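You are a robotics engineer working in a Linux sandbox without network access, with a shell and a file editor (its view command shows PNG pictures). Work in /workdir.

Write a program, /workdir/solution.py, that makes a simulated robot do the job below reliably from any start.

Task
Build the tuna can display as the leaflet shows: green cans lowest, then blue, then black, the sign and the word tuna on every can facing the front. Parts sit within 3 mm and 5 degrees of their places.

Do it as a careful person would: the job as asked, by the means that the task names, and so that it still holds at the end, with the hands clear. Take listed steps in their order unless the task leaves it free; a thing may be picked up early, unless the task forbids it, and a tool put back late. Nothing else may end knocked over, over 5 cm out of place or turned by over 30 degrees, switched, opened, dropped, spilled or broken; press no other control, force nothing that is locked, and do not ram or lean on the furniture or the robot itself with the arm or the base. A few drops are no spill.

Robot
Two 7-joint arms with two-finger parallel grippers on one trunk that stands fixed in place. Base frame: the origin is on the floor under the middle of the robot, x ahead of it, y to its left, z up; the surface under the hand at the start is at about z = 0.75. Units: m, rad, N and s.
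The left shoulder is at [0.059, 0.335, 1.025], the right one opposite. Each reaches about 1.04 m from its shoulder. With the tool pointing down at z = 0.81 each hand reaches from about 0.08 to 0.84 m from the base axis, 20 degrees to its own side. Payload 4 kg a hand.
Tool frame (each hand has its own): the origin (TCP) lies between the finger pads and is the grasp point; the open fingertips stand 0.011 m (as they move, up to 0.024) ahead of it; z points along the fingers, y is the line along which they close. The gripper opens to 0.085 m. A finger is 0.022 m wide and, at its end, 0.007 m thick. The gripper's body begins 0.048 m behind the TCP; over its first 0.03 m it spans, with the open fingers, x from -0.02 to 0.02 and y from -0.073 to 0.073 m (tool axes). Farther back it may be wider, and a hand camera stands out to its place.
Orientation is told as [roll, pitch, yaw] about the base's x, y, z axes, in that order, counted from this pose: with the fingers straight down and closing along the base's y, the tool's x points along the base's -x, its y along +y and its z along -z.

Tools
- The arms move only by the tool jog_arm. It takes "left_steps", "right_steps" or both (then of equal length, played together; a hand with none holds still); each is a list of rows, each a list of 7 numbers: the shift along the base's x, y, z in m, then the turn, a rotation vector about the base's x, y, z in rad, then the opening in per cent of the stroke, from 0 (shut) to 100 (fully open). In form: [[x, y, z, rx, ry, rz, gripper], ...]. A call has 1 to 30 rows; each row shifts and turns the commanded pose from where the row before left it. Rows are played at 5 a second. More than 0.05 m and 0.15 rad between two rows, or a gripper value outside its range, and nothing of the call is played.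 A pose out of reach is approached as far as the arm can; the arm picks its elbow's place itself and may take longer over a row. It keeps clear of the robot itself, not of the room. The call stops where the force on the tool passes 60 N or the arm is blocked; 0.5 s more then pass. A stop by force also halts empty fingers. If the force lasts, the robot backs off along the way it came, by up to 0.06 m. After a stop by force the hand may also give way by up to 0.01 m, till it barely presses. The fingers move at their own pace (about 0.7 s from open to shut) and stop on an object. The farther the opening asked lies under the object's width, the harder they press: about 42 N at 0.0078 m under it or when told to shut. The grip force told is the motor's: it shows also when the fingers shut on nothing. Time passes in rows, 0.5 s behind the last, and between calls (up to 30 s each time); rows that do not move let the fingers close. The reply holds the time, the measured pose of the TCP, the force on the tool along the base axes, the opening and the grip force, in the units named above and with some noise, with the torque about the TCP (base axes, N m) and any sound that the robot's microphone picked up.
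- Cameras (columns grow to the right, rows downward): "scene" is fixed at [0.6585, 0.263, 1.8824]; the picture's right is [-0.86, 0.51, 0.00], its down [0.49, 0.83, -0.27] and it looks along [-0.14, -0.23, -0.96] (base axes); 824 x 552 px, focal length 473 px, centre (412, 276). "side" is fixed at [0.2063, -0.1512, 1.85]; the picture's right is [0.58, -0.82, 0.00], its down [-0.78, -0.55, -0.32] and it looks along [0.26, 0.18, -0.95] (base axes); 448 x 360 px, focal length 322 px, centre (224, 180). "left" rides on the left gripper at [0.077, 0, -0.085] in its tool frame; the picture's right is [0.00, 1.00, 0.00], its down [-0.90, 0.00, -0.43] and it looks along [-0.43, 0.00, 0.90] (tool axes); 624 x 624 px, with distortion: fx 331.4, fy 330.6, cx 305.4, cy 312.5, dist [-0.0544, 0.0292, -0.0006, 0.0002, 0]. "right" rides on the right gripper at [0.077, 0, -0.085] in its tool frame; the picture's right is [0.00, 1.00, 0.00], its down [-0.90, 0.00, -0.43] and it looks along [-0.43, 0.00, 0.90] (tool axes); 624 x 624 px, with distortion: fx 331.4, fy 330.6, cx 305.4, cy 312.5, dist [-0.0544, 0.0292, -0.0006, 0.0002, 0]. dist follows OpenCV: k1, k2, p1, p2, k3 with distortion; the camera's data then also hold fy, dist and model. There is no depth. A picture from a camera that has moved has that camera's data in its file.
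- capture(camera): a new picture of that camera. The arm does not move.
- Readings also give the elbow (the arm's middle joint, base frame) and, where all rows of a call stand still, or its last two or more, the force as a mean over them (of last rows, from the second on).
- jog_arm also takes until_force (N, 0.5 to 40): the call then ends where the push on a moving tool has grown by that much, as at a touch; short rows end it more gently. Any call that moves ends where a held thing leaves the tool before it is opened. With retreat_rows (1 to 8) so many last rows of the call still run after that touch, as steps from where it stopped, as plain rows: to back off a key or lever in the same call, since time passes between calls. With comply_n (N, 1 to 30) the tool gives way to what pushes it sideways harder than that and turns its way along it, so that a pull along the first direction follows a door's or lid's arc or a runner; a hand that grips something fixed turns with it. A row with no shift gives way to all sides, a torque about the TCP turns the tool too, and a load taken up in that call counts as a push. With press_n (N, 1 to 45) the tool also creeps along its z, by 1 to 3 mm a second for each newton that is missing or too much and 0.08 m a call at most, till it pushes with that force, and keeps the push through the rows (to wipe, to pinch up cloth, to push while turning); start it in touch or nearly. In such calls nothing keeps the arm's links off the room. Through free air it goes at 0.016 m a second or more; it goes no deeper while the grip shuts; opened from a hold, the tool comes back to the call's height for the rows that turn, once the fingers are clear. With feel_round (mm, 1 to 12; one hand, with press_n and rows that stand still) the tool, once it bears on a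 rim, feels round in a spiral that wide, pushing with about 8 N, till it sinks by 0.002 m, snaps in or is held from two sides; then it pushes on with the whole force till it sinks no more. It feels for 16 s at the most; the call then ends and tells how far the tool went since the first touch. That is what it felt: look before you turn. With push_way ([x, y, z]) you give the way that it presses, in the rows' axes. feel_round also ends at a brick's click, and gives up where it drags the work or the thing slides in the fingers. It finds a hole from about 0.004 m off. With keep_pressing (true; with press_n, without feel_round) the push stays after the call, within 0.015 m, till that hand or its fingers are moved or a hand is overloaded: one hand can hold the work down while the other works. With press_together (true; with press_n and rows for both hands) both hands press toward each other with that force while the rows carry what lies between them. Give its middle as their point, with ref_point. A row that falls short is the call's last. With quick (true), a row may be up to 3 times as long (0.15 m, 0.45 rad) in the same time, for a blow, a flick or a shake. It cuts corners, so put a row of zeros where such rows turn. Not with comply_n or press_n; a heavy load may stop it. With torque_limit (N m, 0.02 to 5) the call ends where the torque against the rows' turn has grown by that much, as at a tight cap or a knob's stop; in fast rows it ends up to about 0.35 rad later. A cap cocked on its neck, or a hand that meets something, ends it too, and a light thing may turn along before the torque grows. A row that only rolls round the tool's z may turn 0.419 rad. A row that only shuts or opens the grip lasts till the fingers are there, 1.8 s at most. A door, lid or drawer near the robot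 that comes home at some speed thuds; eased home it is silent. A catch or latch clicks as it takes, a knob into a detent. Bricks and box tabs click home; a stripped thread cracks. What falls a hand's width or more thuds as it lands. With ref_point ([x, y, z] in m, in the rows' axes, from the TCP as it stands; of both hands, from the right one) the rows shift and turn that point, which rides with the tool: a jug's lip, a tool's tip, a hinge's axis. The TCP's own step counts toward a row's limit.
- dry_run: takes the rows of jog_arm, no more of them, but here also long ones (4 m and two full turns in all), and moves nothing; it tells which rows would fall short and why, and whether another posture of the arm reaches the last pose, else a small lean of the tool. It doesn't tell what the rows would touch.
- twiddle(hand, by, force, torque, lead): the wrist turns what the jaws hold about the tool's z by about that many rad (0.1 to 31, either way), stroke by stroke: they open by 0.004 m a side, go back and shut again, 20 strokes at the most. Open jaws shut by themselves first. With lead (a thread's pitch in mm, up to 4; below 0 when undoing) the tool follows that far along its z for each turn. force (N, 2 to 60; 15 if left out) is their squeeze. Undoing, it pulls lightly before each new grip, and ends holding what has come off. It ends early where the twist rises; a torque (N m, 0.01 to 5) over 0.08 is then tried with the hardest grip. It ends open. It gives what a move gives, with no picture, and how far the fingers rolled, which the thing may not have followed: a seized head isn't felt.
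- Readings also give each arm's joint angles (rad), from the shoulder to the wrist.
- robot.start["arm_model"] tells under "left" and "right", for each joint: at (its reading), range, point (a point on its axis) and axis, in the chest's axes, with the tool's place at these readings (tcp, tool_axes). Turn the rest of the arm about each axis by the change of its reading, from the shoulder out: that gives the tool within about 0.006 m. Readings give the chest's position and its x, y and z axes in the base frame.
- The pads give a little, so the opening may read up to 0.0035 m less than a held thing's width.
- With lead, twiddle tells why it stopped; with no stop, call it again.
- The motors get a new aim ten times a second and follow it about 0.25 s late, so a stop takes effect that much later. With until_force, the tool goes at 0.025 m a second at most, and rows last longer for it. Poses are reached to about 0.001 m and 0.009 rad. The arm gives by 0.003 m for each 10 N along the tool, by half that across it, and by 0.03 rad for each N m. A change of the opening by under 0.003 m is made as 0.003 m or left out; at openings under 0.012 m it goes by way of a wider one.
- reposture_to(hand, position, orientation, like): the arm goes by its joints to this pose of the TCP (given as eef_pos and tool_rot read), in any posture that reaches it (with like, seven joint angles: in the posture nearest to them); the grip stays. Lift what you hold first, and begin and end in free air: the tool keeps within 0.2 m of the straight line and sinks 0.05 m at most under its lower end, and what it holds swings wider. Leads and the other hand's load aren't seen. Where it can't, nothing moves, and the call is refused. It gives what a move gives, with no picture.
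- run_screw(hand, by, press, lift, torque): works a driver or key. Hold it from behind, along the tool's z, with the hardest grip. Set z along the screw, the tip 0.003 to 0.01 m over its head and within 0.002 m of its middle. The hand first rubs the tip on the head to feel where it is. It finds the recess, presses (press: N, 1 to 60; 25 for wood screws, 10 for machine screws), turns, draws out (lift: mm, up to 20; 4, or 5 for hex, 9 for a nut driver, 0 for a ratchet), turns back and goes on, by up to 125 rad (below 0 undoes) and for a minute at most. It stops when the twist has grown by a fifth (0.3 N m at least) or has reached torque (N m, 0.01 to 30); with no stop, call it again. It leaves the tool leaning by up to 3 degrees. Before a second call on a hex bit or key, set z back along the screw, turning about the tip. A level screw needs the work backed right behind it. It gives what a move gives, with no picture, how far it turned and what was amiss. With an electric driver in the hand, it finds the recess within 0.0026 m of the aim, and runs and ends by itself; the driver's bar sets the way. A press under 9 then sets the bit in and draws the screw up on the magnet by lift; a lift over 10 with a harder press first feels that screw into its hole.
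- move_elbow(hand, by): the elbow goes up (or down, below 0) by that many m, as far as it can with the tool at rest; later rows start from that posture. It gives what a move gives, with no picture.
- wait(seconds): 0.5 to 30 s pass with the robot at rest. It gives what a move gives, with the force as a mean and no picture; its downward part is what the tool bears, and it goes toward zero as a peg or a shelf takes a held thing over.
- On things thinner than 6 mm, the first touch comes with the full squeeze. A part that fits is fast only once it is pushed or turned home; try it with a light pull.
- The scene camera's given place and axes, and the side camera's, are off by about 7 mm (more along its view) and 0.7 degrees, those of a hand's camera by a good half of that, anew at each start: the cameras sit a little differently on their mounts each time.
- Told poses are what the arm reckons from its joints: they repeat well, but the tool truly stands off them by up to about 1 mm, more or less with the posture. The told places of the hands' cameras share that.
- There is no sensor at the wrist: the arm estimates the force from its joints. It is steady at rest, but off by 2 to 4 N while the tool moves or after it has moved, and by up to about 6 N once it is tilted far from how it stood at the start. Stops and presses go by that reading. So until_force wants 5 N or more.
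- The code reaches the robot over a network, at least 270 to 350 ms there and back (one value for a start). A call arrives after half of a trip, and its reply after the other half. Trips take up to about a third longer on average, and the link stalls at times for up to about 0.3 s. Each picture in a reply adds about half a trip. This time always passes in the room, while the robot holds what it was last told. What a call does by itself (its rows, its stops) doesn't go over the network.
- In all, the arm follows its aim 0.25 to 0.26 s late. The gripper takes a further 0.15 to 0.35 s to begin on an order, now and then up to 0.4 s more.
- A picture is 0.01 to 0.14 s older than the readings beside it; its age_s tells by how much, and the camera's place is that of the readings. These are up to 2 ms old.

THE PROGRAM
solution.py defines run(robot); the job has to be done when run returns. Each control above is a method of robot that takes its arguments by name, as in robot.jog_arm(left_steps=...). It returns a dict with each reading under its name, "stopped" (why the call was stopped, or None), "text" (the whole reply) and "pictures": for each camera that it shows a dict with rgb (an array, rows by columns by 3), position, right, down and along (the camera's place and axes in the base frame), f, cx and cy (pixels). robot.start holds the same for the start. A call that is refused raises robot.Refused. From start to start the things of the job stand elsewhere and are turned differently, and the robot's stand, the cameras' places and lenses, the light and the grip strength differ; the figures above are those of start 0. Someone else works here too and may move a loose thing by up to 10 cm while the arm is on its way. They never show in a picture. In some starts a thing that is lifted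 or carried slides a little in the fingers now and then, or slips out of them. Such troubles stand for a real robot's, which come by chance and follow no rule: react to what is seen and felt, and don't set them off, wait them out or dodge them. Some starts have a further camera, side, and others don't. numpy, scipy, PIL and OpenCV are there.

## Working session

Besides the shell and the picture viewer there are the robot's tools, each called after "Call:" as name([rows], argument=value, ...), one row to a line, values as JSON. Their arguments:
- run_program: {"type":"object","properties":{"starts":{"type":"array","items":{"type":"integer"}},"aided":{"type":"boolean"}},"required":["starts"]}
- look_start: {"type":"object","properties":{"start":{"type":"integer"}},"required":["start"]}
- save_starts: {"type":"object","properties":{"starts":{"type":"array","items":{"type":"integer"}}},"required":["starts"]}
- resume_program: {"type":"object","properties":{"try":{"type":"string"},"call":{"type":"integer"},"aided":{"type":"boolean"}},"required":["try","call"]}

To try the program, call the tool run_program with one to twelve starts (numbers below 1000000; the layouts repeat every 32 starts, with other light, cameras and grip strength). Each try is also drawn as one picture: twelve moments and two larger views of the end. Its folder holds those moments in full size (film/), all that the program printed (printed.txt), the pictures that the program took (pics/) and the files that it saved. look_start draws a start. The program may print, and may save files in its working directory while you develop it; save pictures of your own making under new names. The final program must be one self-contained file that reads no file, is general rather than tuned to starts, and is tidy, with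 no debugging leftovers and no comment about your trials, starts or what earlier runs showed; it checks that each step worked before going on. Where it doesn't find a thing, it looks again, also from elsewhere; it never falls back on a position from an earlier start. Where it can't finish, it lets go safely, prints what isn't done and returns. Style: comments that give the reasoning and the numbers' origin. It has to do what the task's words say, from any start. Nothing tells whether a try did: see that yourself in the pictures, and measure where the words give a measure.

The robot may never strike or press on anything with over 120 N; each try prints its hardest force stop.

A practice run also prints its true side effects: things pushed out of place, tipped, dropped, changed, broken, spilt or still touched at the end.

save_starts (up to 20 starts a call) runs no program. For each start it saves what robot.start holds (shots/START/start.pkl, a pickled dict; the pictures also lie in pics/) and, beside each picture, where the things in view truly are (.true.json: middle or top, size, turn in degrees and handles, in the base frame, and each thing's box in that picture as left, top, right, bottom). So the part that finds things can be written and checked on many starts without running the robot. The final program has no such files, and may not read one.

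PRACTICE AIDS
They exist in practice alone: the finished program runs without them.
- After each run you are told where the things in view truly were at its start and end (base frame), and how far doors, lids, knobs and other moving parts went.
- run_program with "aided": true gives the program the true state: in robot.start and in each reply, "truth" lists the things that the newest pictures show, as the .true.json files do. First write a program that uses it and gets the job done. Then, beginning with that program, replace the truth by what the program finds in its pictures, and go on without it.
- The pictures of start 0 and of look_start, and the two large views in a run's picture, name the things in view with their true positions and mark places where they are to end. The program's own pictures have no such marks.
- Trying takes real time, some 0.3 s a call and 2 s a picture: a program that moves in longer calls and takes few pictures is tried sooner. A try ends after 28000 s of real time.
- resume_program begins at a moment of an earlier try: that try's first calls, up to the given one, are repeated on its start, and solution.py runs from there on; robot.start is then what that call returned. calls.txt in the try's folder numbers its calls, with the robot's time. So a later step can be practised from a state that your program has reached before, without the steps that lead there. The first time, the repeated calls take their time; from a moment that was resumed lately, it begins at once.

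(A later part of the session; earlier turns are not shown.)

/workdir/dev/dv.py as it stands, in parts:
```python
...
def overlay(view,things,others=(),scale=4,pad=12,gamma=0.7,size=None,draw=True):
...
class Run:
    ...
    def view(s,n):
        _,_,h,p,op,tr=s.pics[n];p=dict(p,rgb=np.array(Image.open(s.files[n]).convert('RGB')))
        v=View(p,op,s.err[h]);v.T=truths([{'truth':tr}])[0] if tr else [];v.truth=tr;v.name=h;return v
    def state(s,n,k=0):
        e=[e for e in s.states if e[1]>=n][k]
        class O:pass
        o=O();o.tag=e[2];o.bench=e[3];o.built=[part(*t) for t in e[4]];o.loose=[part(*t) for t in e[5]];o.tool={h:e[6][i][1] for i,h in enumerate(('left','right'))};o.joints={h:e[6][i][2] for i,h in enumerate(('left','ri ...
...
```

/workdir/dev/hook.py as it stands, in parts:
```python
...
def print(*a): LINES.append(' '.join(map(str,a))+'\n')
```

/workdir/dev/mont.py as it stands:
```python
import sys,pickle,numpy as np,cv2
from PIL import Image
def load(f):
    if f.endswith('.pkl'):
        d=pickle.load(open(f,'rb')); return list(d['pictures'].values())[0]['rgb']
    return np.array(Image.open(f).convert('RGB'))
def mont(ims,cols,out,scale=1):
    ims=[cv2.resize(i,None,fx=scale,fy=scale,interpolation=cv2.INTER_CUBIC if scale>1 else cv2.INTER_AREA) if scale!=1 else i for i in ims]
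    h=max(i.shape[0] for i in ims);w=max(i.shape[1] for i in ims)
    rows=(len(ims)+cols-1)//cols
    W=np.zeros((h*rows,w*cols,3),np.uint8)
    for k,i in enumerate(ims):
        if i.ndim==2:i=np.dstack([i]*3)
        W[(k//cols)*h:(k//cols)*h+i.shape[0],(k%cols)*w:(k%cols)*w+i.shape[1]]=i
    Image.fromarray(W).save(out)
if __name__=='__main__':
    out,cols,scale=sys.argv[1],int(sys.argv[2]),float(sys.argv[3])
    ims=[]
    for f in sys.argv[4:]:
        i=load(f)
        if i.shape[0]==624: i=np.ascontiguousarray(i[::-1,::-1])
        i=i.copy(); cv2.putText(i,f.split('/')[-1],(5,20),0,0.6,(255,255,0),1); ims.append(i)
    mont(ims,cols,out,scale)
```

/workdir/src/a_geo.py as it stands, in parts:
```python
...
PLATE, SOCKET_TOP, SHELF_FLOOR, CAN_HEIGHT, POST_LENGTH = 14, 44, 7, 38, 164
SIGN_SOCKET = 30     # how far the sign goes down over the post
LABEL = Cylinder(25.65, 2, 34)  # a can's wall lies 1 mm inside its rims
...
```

```bash
cd /workdir; grep -v -E " (held|support|survey|bench|calibrated|gripped) " runs/011_start0/notes.txt | cut -c1-150
```

```text
43/43 t74 base base err[-0.6 -0.8 -1.0] 0.4d
70/69 t132 PLAN post right True -0.00 48.00
79/79 t150 pick 0.89 post err[-0.4 -0.7 0.0] 0.5d
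88/88 t168 miss [0.3 -0.1 -5.7][0.1 0.1 -0.0]
91/88 t174 down -1.00 None [0.6 0.7 -0.9] [-0.2 0.1 -0.4]
93/93 t175 seat [-0.2 0.2 -0.6][0.1 0.2 -0.0]
97/97 t181 after 0.95 post err[0.9 -0.2 -0.3] 0.4d [0.4 0.2 0.1][-0.0 0.0 0.0]
97/97 t181 no route right [360.0 -330.0 1080.0][31.3 177.3 0.0]
98/97 t191 joints differ [1.64 -0.35 1.26 1.79 -2.81 -1.46 -0.53] [1.15 -0.10 1.06 1.80 -3.05 -1.39 -0.20]
   REFUSED reposture [ 1.641 -0.346  1.262  1.794 -2.812 -1.461 -0.527]
99/97 t192 PLAN green can left True 60.00 18.00
108/108 t207 pick 0.80 green can err[-0.8 -0.7 -0.9] -1.0d
117/117 t222 miss [-0.5 -0.4 -0.0][-0.0 0.4 -0.2]
121/121 t227 miss [-0.1 -0.4 -0.5][-0.2 -0.1 -0.1]
122/121 t230 down -1.00 None [-1.0 0.0 2.6] [-0.7 -0.1 1.5]
124/124 t231 seat [-0.4 -0.0 0.4][-0.1 0.0 -0.2]
128/128 t237 after 0.86 green can err[-0.3 -0.3 -1.4] 1.3d [-0.3 0.6 0.0][0.0 0.0 1.0]
   REFUSED reposture [ 1.63  -0.347  1.253  1.803 -2.81  -1.457 -0.529]
130/128 t244 PLAN green can left True -60.00 18.00
140/140 t264 pick 0.78 green can err[-0.6 0.2 -0.6] 0.0d
149/149 t277 miss [-0.2 -0.5 -0.3][0.1 0.2 -0.3]
153/153 t282 miss [0.0 -0.1 0.3][-0.2 -0.3 0.3]
154/153 t285 down -1.00 None [-0.4 0.0 2.1] [0.1 -0.1 1.8]
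156/156 t286 seat [0.5 -0.1 0.7][0.2 0.0 0.2]
160/160 t292 after 0.92 green can err[-0.5 -1.3 -1.4] -1.7d [0.4 -1.1 0.0][-0.0 -0.0 -1.0]
163/160 t316 PLAN green can left True 60.00 18.00
172/172 t331 pick 0.78 green can err[-0.2 -0.9 -1.2] -0.0d
181/181 t347 miss [1.2 0.4 0.0][-0.4 0.1 -0.1]
185/185 t352 miss [0.2 0.3 0.3][0.1 -0.0 -0.1]
   EXTRA 186 {'stopped in row 7 (left hand)': "the force on the tool changed by as much as was asked; the commanded pose now lies on the row's line, a
186/185 t355 down -1.00 stopped in row 7 (left hand): the force on the tool changed by as much as was asked; the commanded pose now lies on the row's 
188/188 t356 seat [1.0 -0.6 3.5][-0.2 -0.2 -0.2]
192/192 t361 miss [-0.0 -0.1 0.1][-0.2 -0.2 0.4]
193/192 t364 down -1.00 None [-1.0 2.8 5.2] [0.1 -0.5 4.5]
195/195 t365 seat [0.7 -0.6 3.6][-0.1 -0.2 -0.1]
199/199 t370 miss [-0.5 -0.1 1.0][0.3 0.1 -0.5]
200/199 t372 down -1.00 None [-0.4 0.9 1.8] [-0.2 -1.1 1.0]
202/202 t374 seat [0.4 -0.3 0.2][-0.1 0.2 0.1]
206/206 t380 after 0.87 green can err[-0.7 -0.9 -1.1] 0.2d [0.3 -0.1 -0.0][0.0 0.0 1.0]
207/206 t385 PLAN green can left True -60.00 18.00
217/217 t406 pick 0.75 green can err[-0.3 -1.6 -1.1] 0.0d
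226/226 t421 miss [0.4 -0.4 -0.1][0.2 -0.3 -0.1]
230/230 t426 miss [-0.0 -0.5 0.3][0.2 -0.3 -0.0]
234/234 t431 miss [0.2 -1.1 -0.4][-0.2 -0.2 0.0]
238/238 t436 miss [-0.3 -0.1 -0.0][0.2 -0.1 -0.0]
   EXTRA 239 {'stopped in row 7 (left hand)': "the force on the tool changed by as much as was asked; the commanded pose now lies on the row's line, a
239/238 t438 down -1.00 stopped in row 7 (left hand): the force on the tool changed by as much as was asked; the commanded pose now lies on the row's 
241/241 t440 seat [-0.1 -0.1 4.3][-0.2 0.1 -0.0]
245/245 t444 miss [0.7 -0.0 -0.8][-0.3 0.3 -0.2]
249/249 t449 miss [-0.5 0.4 -0.4][0.2 0.0 0.1]
253/253 t454 miss [0.6 -0.7 -0.5][-0.3 0.1 0.1]
257/257 t459 miss [0.5 -0.8 0.2][0.1 0.1 -0.1]
258/257 t462 down -1.00 None [0.7 -1.2 -1.0] [0.3 -0.3 0.5]
260/260 t463 seat [0.3 -0.4 -0.8][-0.2 -0.4 -0.6]
264/264 t469 after 0.88 green can err[-0.9 0.0 -0.2] -1.3d [-0.6 0.9 0.0][0.0 0.0 -1.0]
266/264 t478 PLAN long shelf left True -0.00 35.00
267/264 t483 joints differ [-0.13 0.74 -0.10 1.72 0.52 0.08 2.68] [-0.10 0.73 -0.06 1.73 0.14 0.07 3.05]
   EXTRA 273 {'stopped in row 8 (left hand)': "the force on the tool changed by as much as was asked; the commanded pose now lies on the row's line, a
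the fingers met something beside the long shelf
288/287 t516 PLAN long shelf left True -0.00 35.00
297/297 t532 pick 0.77 long shelf err[-0.5 -1.1 -0.9] 0.3d
305/305 t548 past 0.50 [-90.0 30.0 -40.0]
308/308 t552 past 0.70 [-90.0 0.0 -40.0]
315/315 t562 miss [-0.4 0.3 -0.2][0.1 0.4 -0.0]
319/315 t575 down -1.00 None [-0.1 1.6 2.6] [0.1 -0.5 1.5]
321/321 t576 seat [2.7 -0.1 -0.2][0.2 -0.7 0.2]
325/325 t582 after 0.84 long shelf err[-0.5 -0.6 -0.7] -0.3d [0.3 -0.8 0.2][-0.0 -0.0 -0.0]
326/325 t586 PLAN blue can right True -0.00 18.00
335/335 t602 pick 0.68 blue can err[-0.3 -0.5 -0.0] -0.0d
344/344 t616 miss [-0.2 0.5 0.4][0.0 0.3 0.0]
348/348 t621 miss [-0.1 0.1 0.6][-0.2 -0.1 -0.1]
349/348 t624 down -1.00 None [-0.2 0.7 0.4] [-0.3 0.2 1.4]
351/351 t625 seat [-0.3 0.2 0.3][0.1 0.1 -0.0]
355/355 t631 after 0.82 blue can err[0.1 0.2 -0.4] -0.0d [-0.2 0.1 0.0][0.0 0.0 0.0]
356/355 t635 PLAN blue can right True 120.00 18.00
365/365 t652 pick 0.65 blue can err[-0.3 -0.5 -0.4] 1.0d
374/374 t667 miss [0.4 -0.0 -0.3][0.4 -0.3 -0.1]
375/374 t670 down -1.00 None [-0.9 -0.1 3.6] [0.9 -0.1 2.2]
377/377 t672 seat [1.1 0.3 0.5][0.1 -0.3 -0.1]
381/381 t678 after 0.71 blue can err[-0.6 -0.8 -0.1] 1.9d [0.9 -0.6 0.0][0.0 0.0 1.0]
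383/381 t686 PLAN blue can right True -60.00 18.00
392/392 t701 pick 0.70 blue can err[-0.1 -0.4 -0.1] -1.0d
401/401 t718 miss [0.8 0.2 0.5][0.1 0.2 0.3]
405/405 t723 miss [-0.3 0.7 0.1][0.1 0.3 0.2]
409/409 t728 miss [0.5 -0.1 -0.1][-0.2 -0.1 0.2]
413/413 t732 miss [0.8 0.4 -0.2][0.1 0.1 0.2]
414/413 t735 down -1.00 None [1.2 0.1 1.9] [0.3 0.3 1.5]
416/416 t736 seat [0.1 0.4 0.6][0.2 0.0 0.2]
420/420 t742 after 0.77 blue can err[-0.3 -0.4 -0.7] -0.0d [-0.2 0.1 0.0][-0.0 -0.0 1.0]
421/420 t747 PLAN short shelf right True -0.00 28.00
422/420 t751 joints differ [-0.09 0.74 -0.21 1.61 0.48 0.34 2.70] [0.02 0.73 -0.02 1.62 0.07 0.31 3.05]
430/430 t762 pick 0.73 short shelf err[-0.4 -0.1 0.1] 0.5d
438/438 t777 past 0.80 [-90.0 30.0 -40.0]
441/441 t781 past 0.80 [-90.0 0.0 -40.0]
448/448 t790 miss [-0.0 -0.4 -0.1][-0.4 -0.0 -0.2]
451/448 t799 down -1.00 None [0.5 1.1 0.1] [0.4 0.3 0.6]
453/453 t801 seat [0.6 0.3 0.7][-0.1 -0.5 -0.2]
457/457 t806 after 0.85 short shelf err[-0.4 0.0 0.2] -0.3d [0.2 0.4 -0.0][-0.0 0.0 -0.0]
458/457 t811 PLAN black can right True 60.00 18.00
468/468 t831 pick 0.82 black can err[-0.1 0.3 -0.1] -1.0d
477/477 t846 miss [-0.6 -0.2 0.2][0.2 -0.1 -0.1]
481/481 t850 miss [-0.5 0.4 0.3][0.2 -0.0 -0.1]
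485/485 t855 miss [0.4 0.1 0.0][-0.2 0.2 0.3]
486/485 t858 down -1.00 None [-0.8 0.9 -0.7] [-0.3 0.1 1.3]
488/488 t859 seat [-0.2 -0.2 0.6][-0.1 0.2 0.3]
492/492 t865 after 0.84 black can err[0.4 0.2 -0.8] -0.3d [0.0 0.1 0.0][0.0 -0.0 -0.0]
494/492 t875 PLAN black can right True -60.00 18.00
503/503 t890 pick 0.75 black can err[0.6 0.0 -0.2] -1.0d
512/512 t907 miss [-5.1 0.2 -0.6][-0.1 -0.2 1.3]
516/516 t912 miss [0.6 -0.3 0.1][0.1 0.2 -0.5]
520/520 t917 miss [-0.2 0.7 0.3][-0.0 -0.1 0.0]
524/524 t922 miss [-0.0 0.8 -0.3][-0.1 -0.1 -0.0]
525/524 t924 down -1.00 None [0.8 0.2 2.9] [-0.3 -0.1 1.8]
527/527 t926 seat [-0.3 -0.2 0.6][0.0 -0.0 -0.0]
531/531 t931 after 0.81 black can err[0.7 -0.9 -0.7] 0.6d [0.6 -0.4 0.0][-0.0 -0.0 1.0]
533/531 t939 PLAN sign right True 90.00 25.00
543/543 t958 pick 0.86 sign err[-0.5 -0.8 0.5] -0.4d
551/551 t974 past 1.00 [-40.0 30.0 -8.0]
554/554 t978 past 1.00 [-65.0 -30.0 -8.0]
561/561 t987 miss [-0.1 -0.6 -0.6][0.0 0.2 -0.1]
565/565 t992 miss [-0.1 0.4 -0.5][-0.2 -0.2 -0.1]
   EXTRA 567 {'stopped in row 7 (right hand)': "the force on the tool changed by as much as was asked; the commanded pose now lies on the row's line, 
567/565 t997 down 4.00 stopped in row 7 (right hand): the force on the tool changed by as much as was asked; the commanded pose now lies on the row's 
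569/569 t998 seat [1.9 0.3 11.8][0.2 -0.1 -0.1]
573/573 t1004 miss [-0.2 0.6 -0.6][-0.2 0.2 -0.1]
577/577 t1009 miss [-0.0 0.0 -0.3][0.2 0.0 0.4]
   EXTRA 579 {'stopped in row 7 (right hand)': "the force on the tool changed by as much as was asked; the commanded pose now lies on the row's line, 
579/577 t1014 down 4.00 stopped in row 7 (right hand): the force on the tool changed by as much as was asked; the commanded pose now lies on the row's
581/581 t1015 seat [1.1 0.6 11.8][0.1 -0.4 -0.1]
585/585 t1021 miss [0.2 -5.4 2.6][-1.7 0.4 0.3]
589/589 t1026 miss [0.6 5.4 -0.7][1.6 -0.2 -0.6]
593/593 t1030 miss [-0.3 0.3 0.3][0.1 0.0 0.1]
   EXTRA 595 {'stopped in row 7 (right hand)': "the force on the tool changed by as much as was asked; the commanded pose now lies on the row's line, 
595/593 t1036 down 4.00 stopped in row 7 (right hand): the force on the tool changed by as much as was asked; the commanded pose now lies on the row's
597/597 t1037 seat [1.3 1.1 11.9][0.3 -0.5 0.2]
601/601 t1043 miss [-0.3 -0.5 -1.5][0.1 0.1 0.1]
605/605 t1048 miss [-0.7 0.2 -0.4][0.0 0.3 0.1]
609/609 t1053 miss [0.5 0.9 -0.6][0.2 -0.3 -0.2]
613/613 t1057 miss [-0.2 0.5 -0.2][0.2 0.1 0.3]
   EXTRA 615 {'stopped in row 7 (right hand)': "the force on the tool changed by as much as was asked; the commanded pose now lies on the row's line, 
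615/613 t1062 down 4.00 stopped in row 7 (right hand): the force on the tool changed by as much as was asked; the commanded pose now lies on the row's
617/617 t1064 seat [1.0 0.3 11.9][0.4 -0.5 -0.1]
621/621 t1069 miss [-0.1 0.5 -0.1][0.1 0.2 -0.1]
625/625 t1074 miss [0.3 -0.4 0.3][0.2 -0.1 -0.2]
629/629 t1079 miss [-0.1 -0.3 -0.5][-0.3 0.1 0.3]
   EXTRA 631 {'stopped in row 7 (right hand)': "the force on the tool changed by as much as was asked; the commanded pose now lies on the row's line, 
631/629 t1084 down 4.00 stopped in row 7 (right hand): the force on the tool changed by as much as was asked; the commanded pose now lies on the row's
633/633 t1086 seat [0.6 0.5 11.8][0.2 -0.4 0.3]
637/637 t1091 miss [0.2 -0.1 -0.6][-0.3 -0.2 -0.2]
   EXTRA 639 {'stopped in row 7 (right hand)': "the force on the tool changed by as much as was asked; the commanded pose now lies on the row's line, 
639/637 t1096 down 4.00 stopped in row 7 (right hand): the force on the tool changed by as much as was asked; the commanded pose now lies on the row's
641/641 t1097 seat [2.5 0.7 11.6][0.1 -0.6 -0.3]
645/645 t1103 miss [0.5 0.9 0.6][0.2 -0.0 -0.3]
649/649 t1108 miss [0.1 0.2 -0.8][0.2 0.0 0.2]
   EXTRA 651 {'stopped in row 7 (right hand)': "the force on the tool changed by as much as was asked; the commanded pose now lies on the row's line, 
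651/649 t1113 down 4.00 stopped in row 7 (right hand): the force on the tool changed by as much as was asked; the commanded pose now lies on the row's
653/653 t1114 seat [1.1 1.9 11.8][-0.1 -0.1 -0.2]
657/657 t1120 miss [-0.5 0.3 0.7][-0.1 -0.1 0.3]
661/661 t1124 miss [-0.1 0.4 -0.4][0.0 -0.1 0.3]
   EXTRA 662 {'stopped in row 7 (right hand)': "the force on the tool changed by as much as was asked; the commanded pose now lies on the row's line, 
662/661 t1127 down 25.00 stopped in row 7 (right hand): the force on the tool changed by as much as was asked; the commanded pose now lies on the row'
664/664 t1128 seat [1.0 -1.2 31.4][0.7 -0.5 -0.2]
the sign doesn't go into its place
Not done: dev
```

View /workdir/runs/011_start0/film.png

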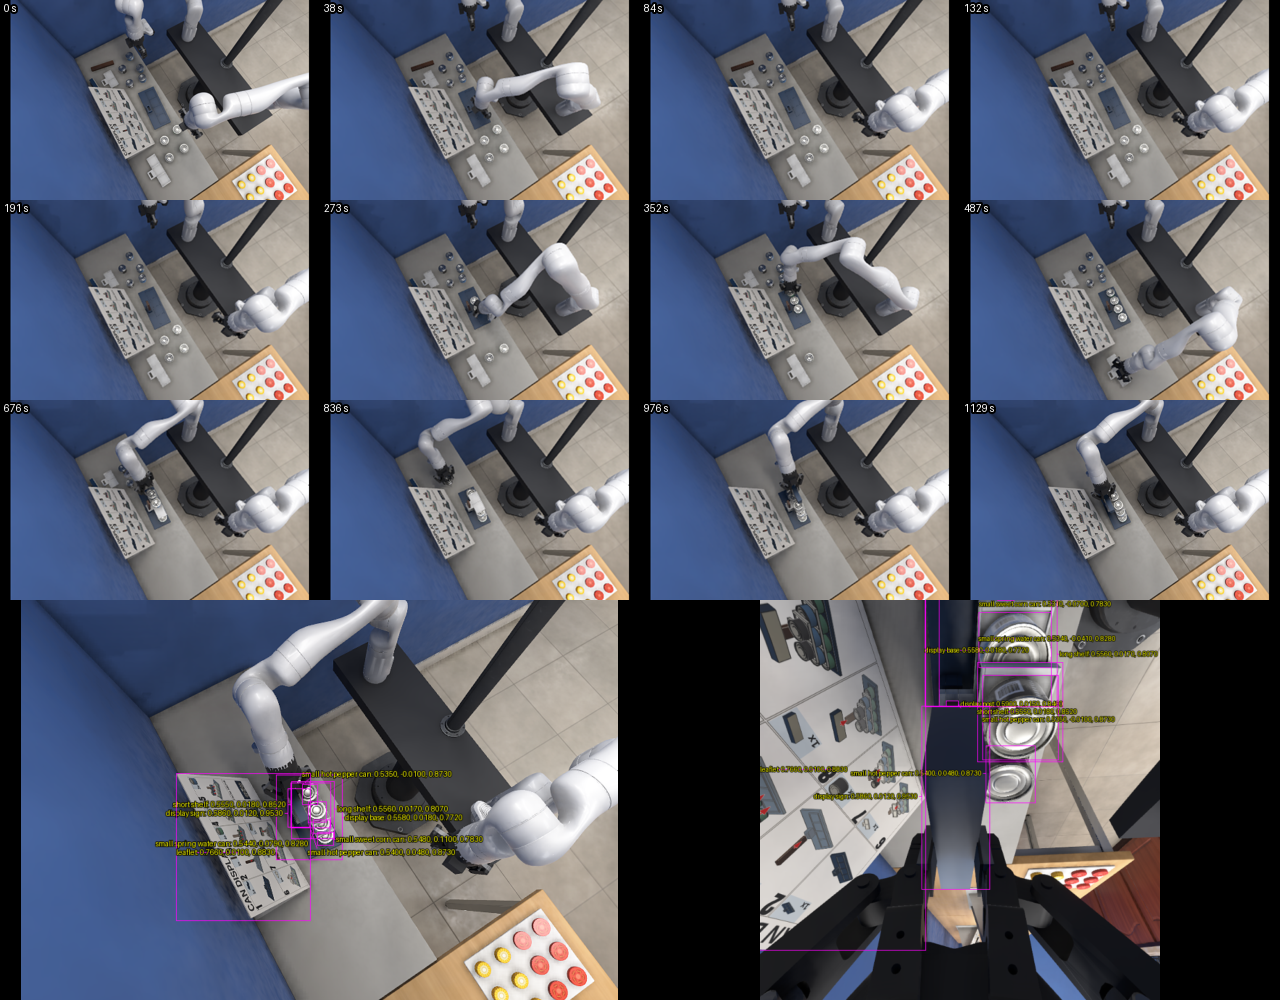

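```bash
cd /workdir && ls -l --time-style=full-iso runs/011_start0 runs/011_start0/film | cut -c30-120 | head -30; ls -ld --time-style=full-iso runs/004*/log.pkl runs/00[35]*/calls.txt | cut -c30-120; nproc; free -g | head -2; grep -E " (held|support) " runs/011_start0/notes.txt | sed -n '12,32p;40,48p' | cut -c1-130;  grep -E "^(50[0-9]|51[0-6]|585)/.* (held|support) " runs/011_start0/notes.txt| cut -c1-130
```

```text
698 1970-01-01 00:00:00.000000000 +0000 calls.txt
096 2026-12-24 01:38:18.785026668 +0000 film
794 1970-01-01 00:00:00.000000000 +0000 film.png
187 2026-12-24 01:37:08.405023700 +0000 log.pkl
756 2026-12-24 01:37:08.409023700 +0000 notes.txt
384 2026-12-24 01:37:08.334606659 +0000 pics
620 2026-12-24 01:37:08.409023700 +0000 printed.txt
956 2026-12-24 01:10:30.248431369 +0000 solution.py



20 1970-01-01 00:00:00.000000000 +0000 00_0s.png
57 1970-01-01 00:00:00.000000000 +0000 01_38s.png
61 1970-01-01 00:00:00.000000000 +0000 02_84s.png
76 1970-01-01 00:00:00.000000000 +0000 03_132s.png
90 1970-01-01 00:00:00.000000000 +0000 04_191s.png
00 1970-01-01 00:00:00.000000000 +0000 05_273s.png
18 1970-01-01 00:00:00.000000000 +0000 06_352s.png
77 1970-01-01 00:00:00.000000000 +0000 07_487s.png
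65 1970-01-01 00:00:00.000000000 +0000 08_676s.png
64 1970-01-01 00:00:00.000000000 +0000 09_836s.png
15 1970-01-01 00:00:00.000000000 +0000 10_976s.png
78 1970-01-01 00:00:00.000000000 +0000 11_1129s.png
 820 1970-01-01 00:00:00.000000000 +0000 runs/003_start0/calls.txt
1646 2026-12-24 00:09:56.164803013 +0000 runs/004_start1/log.pkl
4568 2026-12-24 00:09:18.772801435 +0000 runs/004_start10/log.pkl
3631 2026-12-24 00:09:23.524801636 +0000 runs/004_start13/log.pkl
3918 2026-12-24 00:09:27.164801789 +0000 runs/004_start4/log.pkl
2208 1970-01-01 00:00:00.000000000 +0000 runs/005_start0/calls.txt
2
               total        used        free      shared  buff/cache   available
Mem:               3           0           3           0           0           3
124/124 t231 held 9 green can err[-0.5 -0.9 -1.0] -0.9d [0.1 0.2 0.1][0.2 -0.2 0.0]
145/145 t273 held 9 green can err[-0.7 -0.6 -0.6] -0.6d [-0.7 -0.0 -0.5][0.1 -0.1 0.1]
145/145 t273 support 0.78 base err[-0.9 -0.8 -1.4] 0.2d [0.0 -0.0 -0.4][-0.1 -0.1 -0.1]
149/149 t277 held 9 green can err[-1.2 -0.4 -0.6] -1.0d [-0.6 0.1 -0.6][0.0 -0.0 0.0]
149/149 t277 support 0.71 base err[-0.9 -0.6 -1.3] 0.2d [-0.0 0.2 -0.2][-0.1 -0.1 0.0]
153/153 t282 held 9 green can err[-0.8 -0.2 -1.2] -0.4d [-0.7 -0.2 -0.4][-0.0 0.0 0.1]
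153/153 t282 support 0.72 base err[-0.6 -0.8 -1.4] 0.3d [0.3 -0.2 -0.3][-0.1 -0.1 0.0]
156/156 t286 held 9 green can err[-0.3 -0.4 -0.8] -0.5d [-0.3 -0.4 -0.5][0.0 0.0 0.1]
177/177 t343 held 9 green can err[-0.6 -0.1 -1.3] 0.3d [0.2 0.2 -0.3][0.1 0.0 0.5]
177/177 t343 support 0.73 base err[0.4 -1.4 -1.0] -0.4d [1.0 -0.9 -0.1][-0.1 0.0 -0.6]
181/181 t347 held 9 green can err[0.1 -0.4 -0.5] -0.2d tilt1 [0.3 -0.2 -0.4][0.1 0.1 0.6]
181/181 t347 support 0.75 base err[-0.6 -2.2 -0.7] -0.1d [-0.9 -0.7 0.2][-0.1 0.1 0.3]
185/185 t352 held 9 green can err[-0.1 -0.1 -1.3] -0.2d [0.1 0.3 -0.7][0.0 0.1 0.5]
185/185 t352 support 0.72 base err[-0.6 -1.8 -0.8] -0.1d [-0.1 0.3 0.1][-0.1 0.0 -0.1]
188/188 t356 held 9 green can err[-0.5 -0.9 -1.1] -0.3d [-0.2 -0.0 -0.2][0.1 0.0 0.4]
192/192 t361 held 9 green can err[-0.5 -0.5 -1.4] 0.3d [-0.1 0.0 -0.5][0.0 0.1 0.4]
192/192 t361 support 0.73 base err[-0.7 -1.9 -0.7] -0.1d [-0.1 -0.2 0.2][-0.1 0.1 -0.0]
195/195 t365 held 9 green can err[0.1 0.0 -0.9] -0.3d [0.2 0.1 -0.4][-0.1 0.0 0.4]
199/199 t370 held 9 green can err[-0.7 0.1 -1.1] -0.3d [0.3 0.2 -0.5][0.1 0.0 0.5]
199/199 t370 support 0.73 base err[-0.7 -1.0 -1.1] 0.2d [-0.0 1.1 -0.1][-0.0 -0.0 0.3]
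202/202 t374 held 9 green can err[-0.5 0.0 -0.8] 0.3d [0.3 -0.0 -0.2][-0.0 0.1 0.5]
234/234 t431 support 0.60 base err[-0.5 -0.4 -1.0] 0.5d [0.1 -0.1 -0.1][0.0 0.1 0.0]
238/238 t436 held 9 green can err[-0.3 -0.8 -0.9] -0.4d [-0.3 -0.7 -0.1][0.2 -0.0 -0.0]
238/238 t436 support 0.64 base err[-0.3 0.0 -1.0] 0.6d [0.2 0.5 -0.1][0.1 0.1 0.1]
241/241 t440 held 9 green can err[-0.1 -0.7 -0.6] -0.4d [-0.5 -0.6 0.5][0.1 -0.1 0.0]
245/245 t444 held 9 green can err[-0.5 -0.8 -1.2] -0.4d [0.1 -0.4 0.2][0.1 -0.1 -0.0]
245/245 t444 support 0.69 base err[-0.4 -0.1 -0.5] 0.8d [-0.0 -0.0 0.4][0.1 0.0 0.1]
249/249 t449 held 9 green can err[-0.5 -0.7 -1.1] -0.3d [-0.4 -0.6 0.1][0.1 -0.1 0.0]
249/249 t449 support 0.57 base err[-0.5 -0.4 -0.8] 0.5d [-0.2 -0.5 0.1][0.0 0.1 -0.2]
253/253 t454 held 9 green can err[-0.5 -1.6 -1.2] -0.3d [-0.4 -0.6 0.1][0.1 -0.1 0.0]
508/508 t902 held 9 black can err[0.1 0.5 0.2] -0.9d [-0.4 0.2 -0.1][0.3 -0.1 0.3]
508/508 t902 support 0.70 short shelf err[-4.3 -0.0 -0.5] 1.4d [-4.0 -0.3 -0.0][0.0 0.0 0.7]
512/512 t907 held 9 black can err[-0.0 0.5 0.5] -0.4d [-0.6 0.6 -0.3][0.4 -0.1 0.2]
512/512 t907 support 0.84 short shelf err[-0.2 -0.8 -0.4] 0.4d [4.2 -1.0 0.1][0.0 -0.0 -0.4]
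516/516 t912 held 9 black can err[-0.2 -0.5 0.3] -0.9d [-0.5 0.2 -0.7][0.3 -0.1 0.3]
516/516 t912 support 0.87 short shelf err[-0.1 -0.6 -0.3] 0.6d [0.1 0.3 0.2][0.0 -0.0 -0.1]
585/585 t1021 held 0.65 sign err[-0.9 -5.7 3.5] 1.0d [-0.1 -5.3 2.5][-1.5 -0.0 0.0]
```

```bash
cd /workdir && sed -i 's/^SIGN_SOCKET = 30 /SIGN_SOCKET = 18 /' src/a_geo.py
grep -E "^(30[0-9]|31[0-9]|321|43[0-9]|44[0-9]|453|55[0-9])/.* (held|support) " runs/011_start0/notes.txt| cut -c1-130; cd dev; cat > t4.py <<'E'
from dv import *
R=Run('011')
ims=[]
for n,k in((185,1),(238,1),(508,1),(585,0),(321,0),(308,1)):
    v=R.view(n);S=R.state(n,k);print(S.tag)
    ims.append(overlay(v,S.found,[t for t in S.built+S.loose if t.kind!=S.found[0].kind],size=640,pad=60))
mont(ims,3,'m.png',1)
E
python3 t4.py
```

```text
302/302 t544 held 0.67 long shelf err[-0.4 -0.8 -1.2] -0.4d [-0.2 -0.4 -0.7][-0.0 0.2 -0.2]
309/308 t556 support 0.93 post err[-1.4 -1.0 -1.4] 0.7d [-1.7 -0.8 -0.4][-0.0 0.0 -0.0]
311/311 t557 held 0.67 long shelf err[-0.4 0.2 -1.3] -0.4d [0.1 -0.4 -0.7][-0.0 0.1 -0.2]
315/315 t562 held 0.68 long shelf err[-1.0 -0.5 -0.9] -0.3d [-0.4 -0.1 -0.7][-0.0 0.1 -0.2]
321/321 t576 held 0.61 long shelf err[1.9 0.7 -2.5] -0.1d [2.3 0.3 -1.4][0.1 -0.7 -0.0]
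435/435 t772 held 0.69 short shelf err[-0.7 -0.1 -0.0] 0.5d [0.5 0.2 1.0][0.2 -0.1 -0.1]
442/441 t784 support 0.98 post err[-1.3 0.5 -0.3] 0.7d tilt2 [-3.0 0.0 0.6][-0.0 -0.0 -0.0]
444/444 t785 held 0.69 short shelf err[-0.7 0.4 -0.2] 0.5d [0.5 0.5 1.1][0.2 -0.2 -0.1]
448/448 t790 held 0.69 short shelf err[0.3 0.4 0.0] 0.5d [0.5 0.1 0.6][0.1 0.0 -0.1]
453/453 t801 held 0.79 short shelf err[-0.0 0.1 0.6] 0.5d [0.8 0.3 1.7][0.1 -0.4 -0.1]
555/554 t981 support 0.60 post err[-3.9 -1.2 -1.1] 0.7d tilt3 [-3.1 -1.2 -0.1][-0.0 -0.0 -0.0]
557/557 t982 held 0.91 sign err[-0.6 -0.8 0.7] -0.3d tilt1 [0.1 0.5 -0.3][0.0 -0.4 -0.2]
support
support
support
held
held
support
```

View /workdir/dev/m.png

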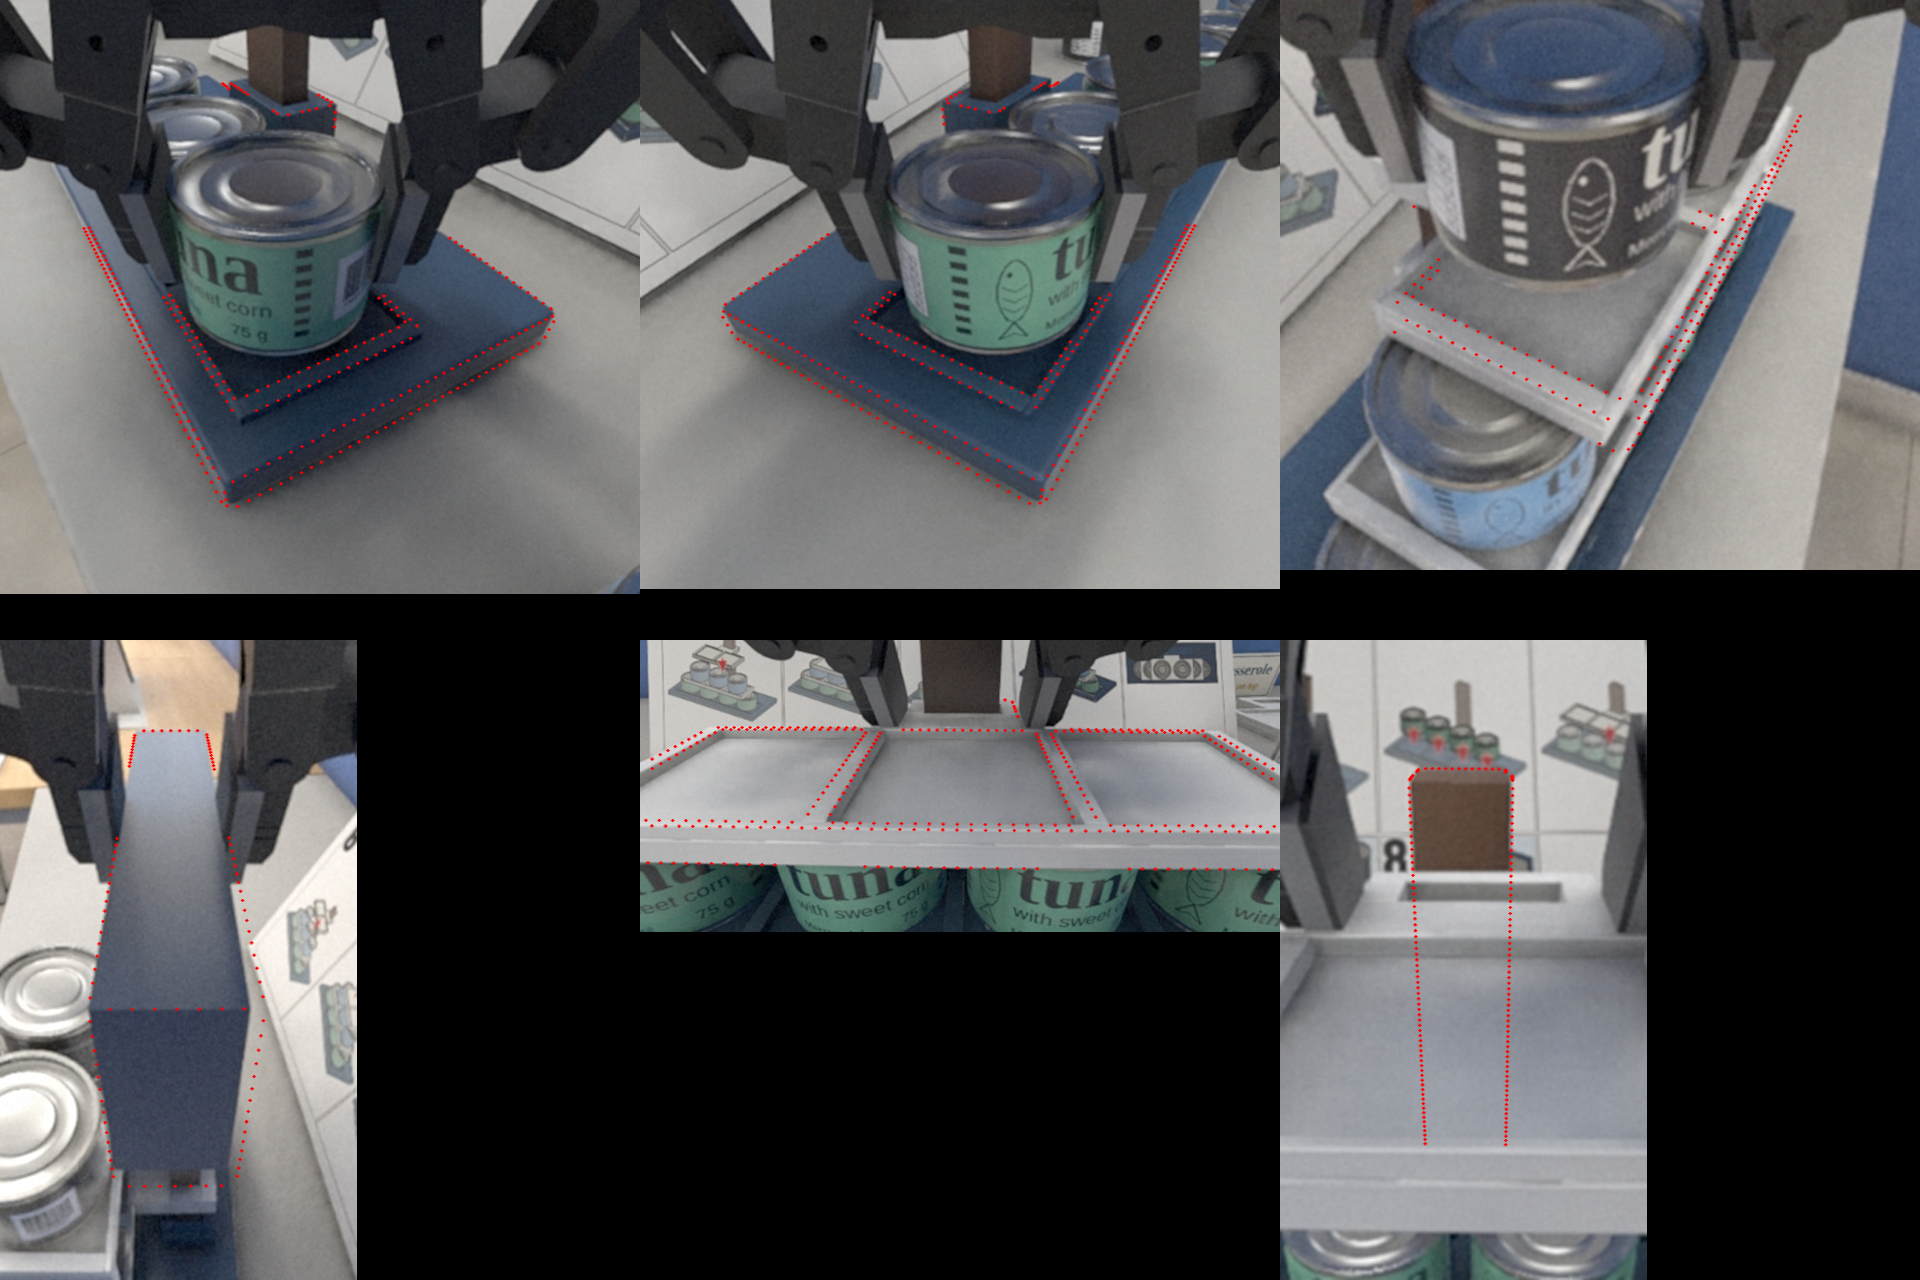

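```bash
cd /workdir/dev; cat > trace.py <<'E'
import sys
from dv import *
R=Run(sys.argv[1]);last={}
for n,e in R.pics.items():
    for t in e[5]:
        if any(k in t['name'] for k in sys.argv[2:]):
            k=(t['centre'],t['yaw'],t['tilt'],t['foot_top_z'])
            if last.get(t['name'])!=k: print(n,t['name'],*k)
            last[t['name']]=k
E
python3 trace.py 011 post base | head -40; python3 trace.py 011 sign | sed -n 6,12p;  python3 trace.py 011 shelf | grep -E "0.807\]|0.852\]"
```

```text
4 display base [0.558, 0.018, 0.772] -96.0 0 [0.75, 0.794]
4 display post [0.718, -0.433, 0.756] -101.0 90 [0.75, 0.762]
84 display post [0.592, 0.014, 0.894] 84.0 1 [0.812, 0.976]
88 display post [0.591, 0.014, 0.88] 84.0 0 [0.798, 0.962]
93 display post [0.591, 0.015, 0.851] 84.0 0 [0.769, 0.933]
97 display post [0.591, 0.015, 0.846] 84.0 0 [0.764, 0.928]
321 display post [0.589, 0.014, 0.846] 84.0 2 [0.764, 0.928]
453 display post [0.589, 0.014, 0.846] 84.0 3 [0.764, 0.928]
569 display post [0.59, 0.014, 0.846] 85.0 2 [0.764, 0.928]
581 display post [0.589, 0.014, 0.846] 84.0 2 [0.764, 0.928]
589 display post [0.59, 0.014, 0.846] 84.0 2 [0.764, 0.928]
597 display post [0.589, 0.015, 0.846] 84.0 2 [0.764, 0.928]
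601 display post [0.59, 0.014, 0.846] 85.0 2 [0.764, 0.928]
617 display post [0.589, 0.014, 0.846] 84.0 2 [0.764, 0.928]
633 display post [0.589, 0.015, 0.846] 84.0 2 [0.764, 0.928]
641 display post [0.59, 0.015, 0.846] 85.0 2 [0.764, 0.928]
645 display post [0.59, 0.015, 0.846] 84.0 2 [0.764, 0.928]
653 display post [0.589, 0.015, 0.846] 84.0 2 [0.764, 0.928]
657 display post [0.59, 0.014, 0.846] 84.0 2 [0.764, 0.928]
664 display post [0.59, 0.015, 0.846] 85.0 2 [0.764, 0.928]
561 display sign [0.586, 0.013, 0.954] -95.0 0 [0.929, 0.979]
565 display sign [0.585, 0.014, 0.954] -96.0 0 [0.929, 0.979]
569 display sign [0.588, 0.014, 0.933] -95.0 0 [0.908, 0.959]
573 display sign [0.585, 0.014, 0.954] -96.0 0 [0.929, 0.979]
577 display sign [0.585, 0.014, 0.954] -95.0 0 [0.929, 0.979]
581 display sign [0.587, 0.014, 0.933] -96.0 1 [0.908, 0.959]
585 display sign [0.586, 0.015, 0.954] -96.0 0 [0.929, 0.979]
325 long shelf [0.556, 0.017, 0.807] -95.0 0 [0.802, 0.813]
453 short shelf [0.554, 0.018, 0.852] -96.0 0 [0.847, 0.858]
457 short shelf [0.554, 0.018, 0.852] -95.0 0 [0.847, 0.858]
492 short shelf [0.554, 0.018, 0.852] -96.0 0 [0.847, 0.858]
569 short shelf [0.555, 0.018, 0.852] -95.0 0 [0.847, 0.858]
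581 short shelf [0.555, 0.018, 0.852] -96.0 0 [0.847, 0.858]
617 short shelf [0.555, 0.017, 0.852] -96.0 0 [0.847, 0.858]
653 short shelf [0.555, 0.017, 0.852] -95.0 0 [0.847, 0.858]
664 short shelf [0.555, 0.018, 0.852] -95.0 0 [0.847, 0.858]
```

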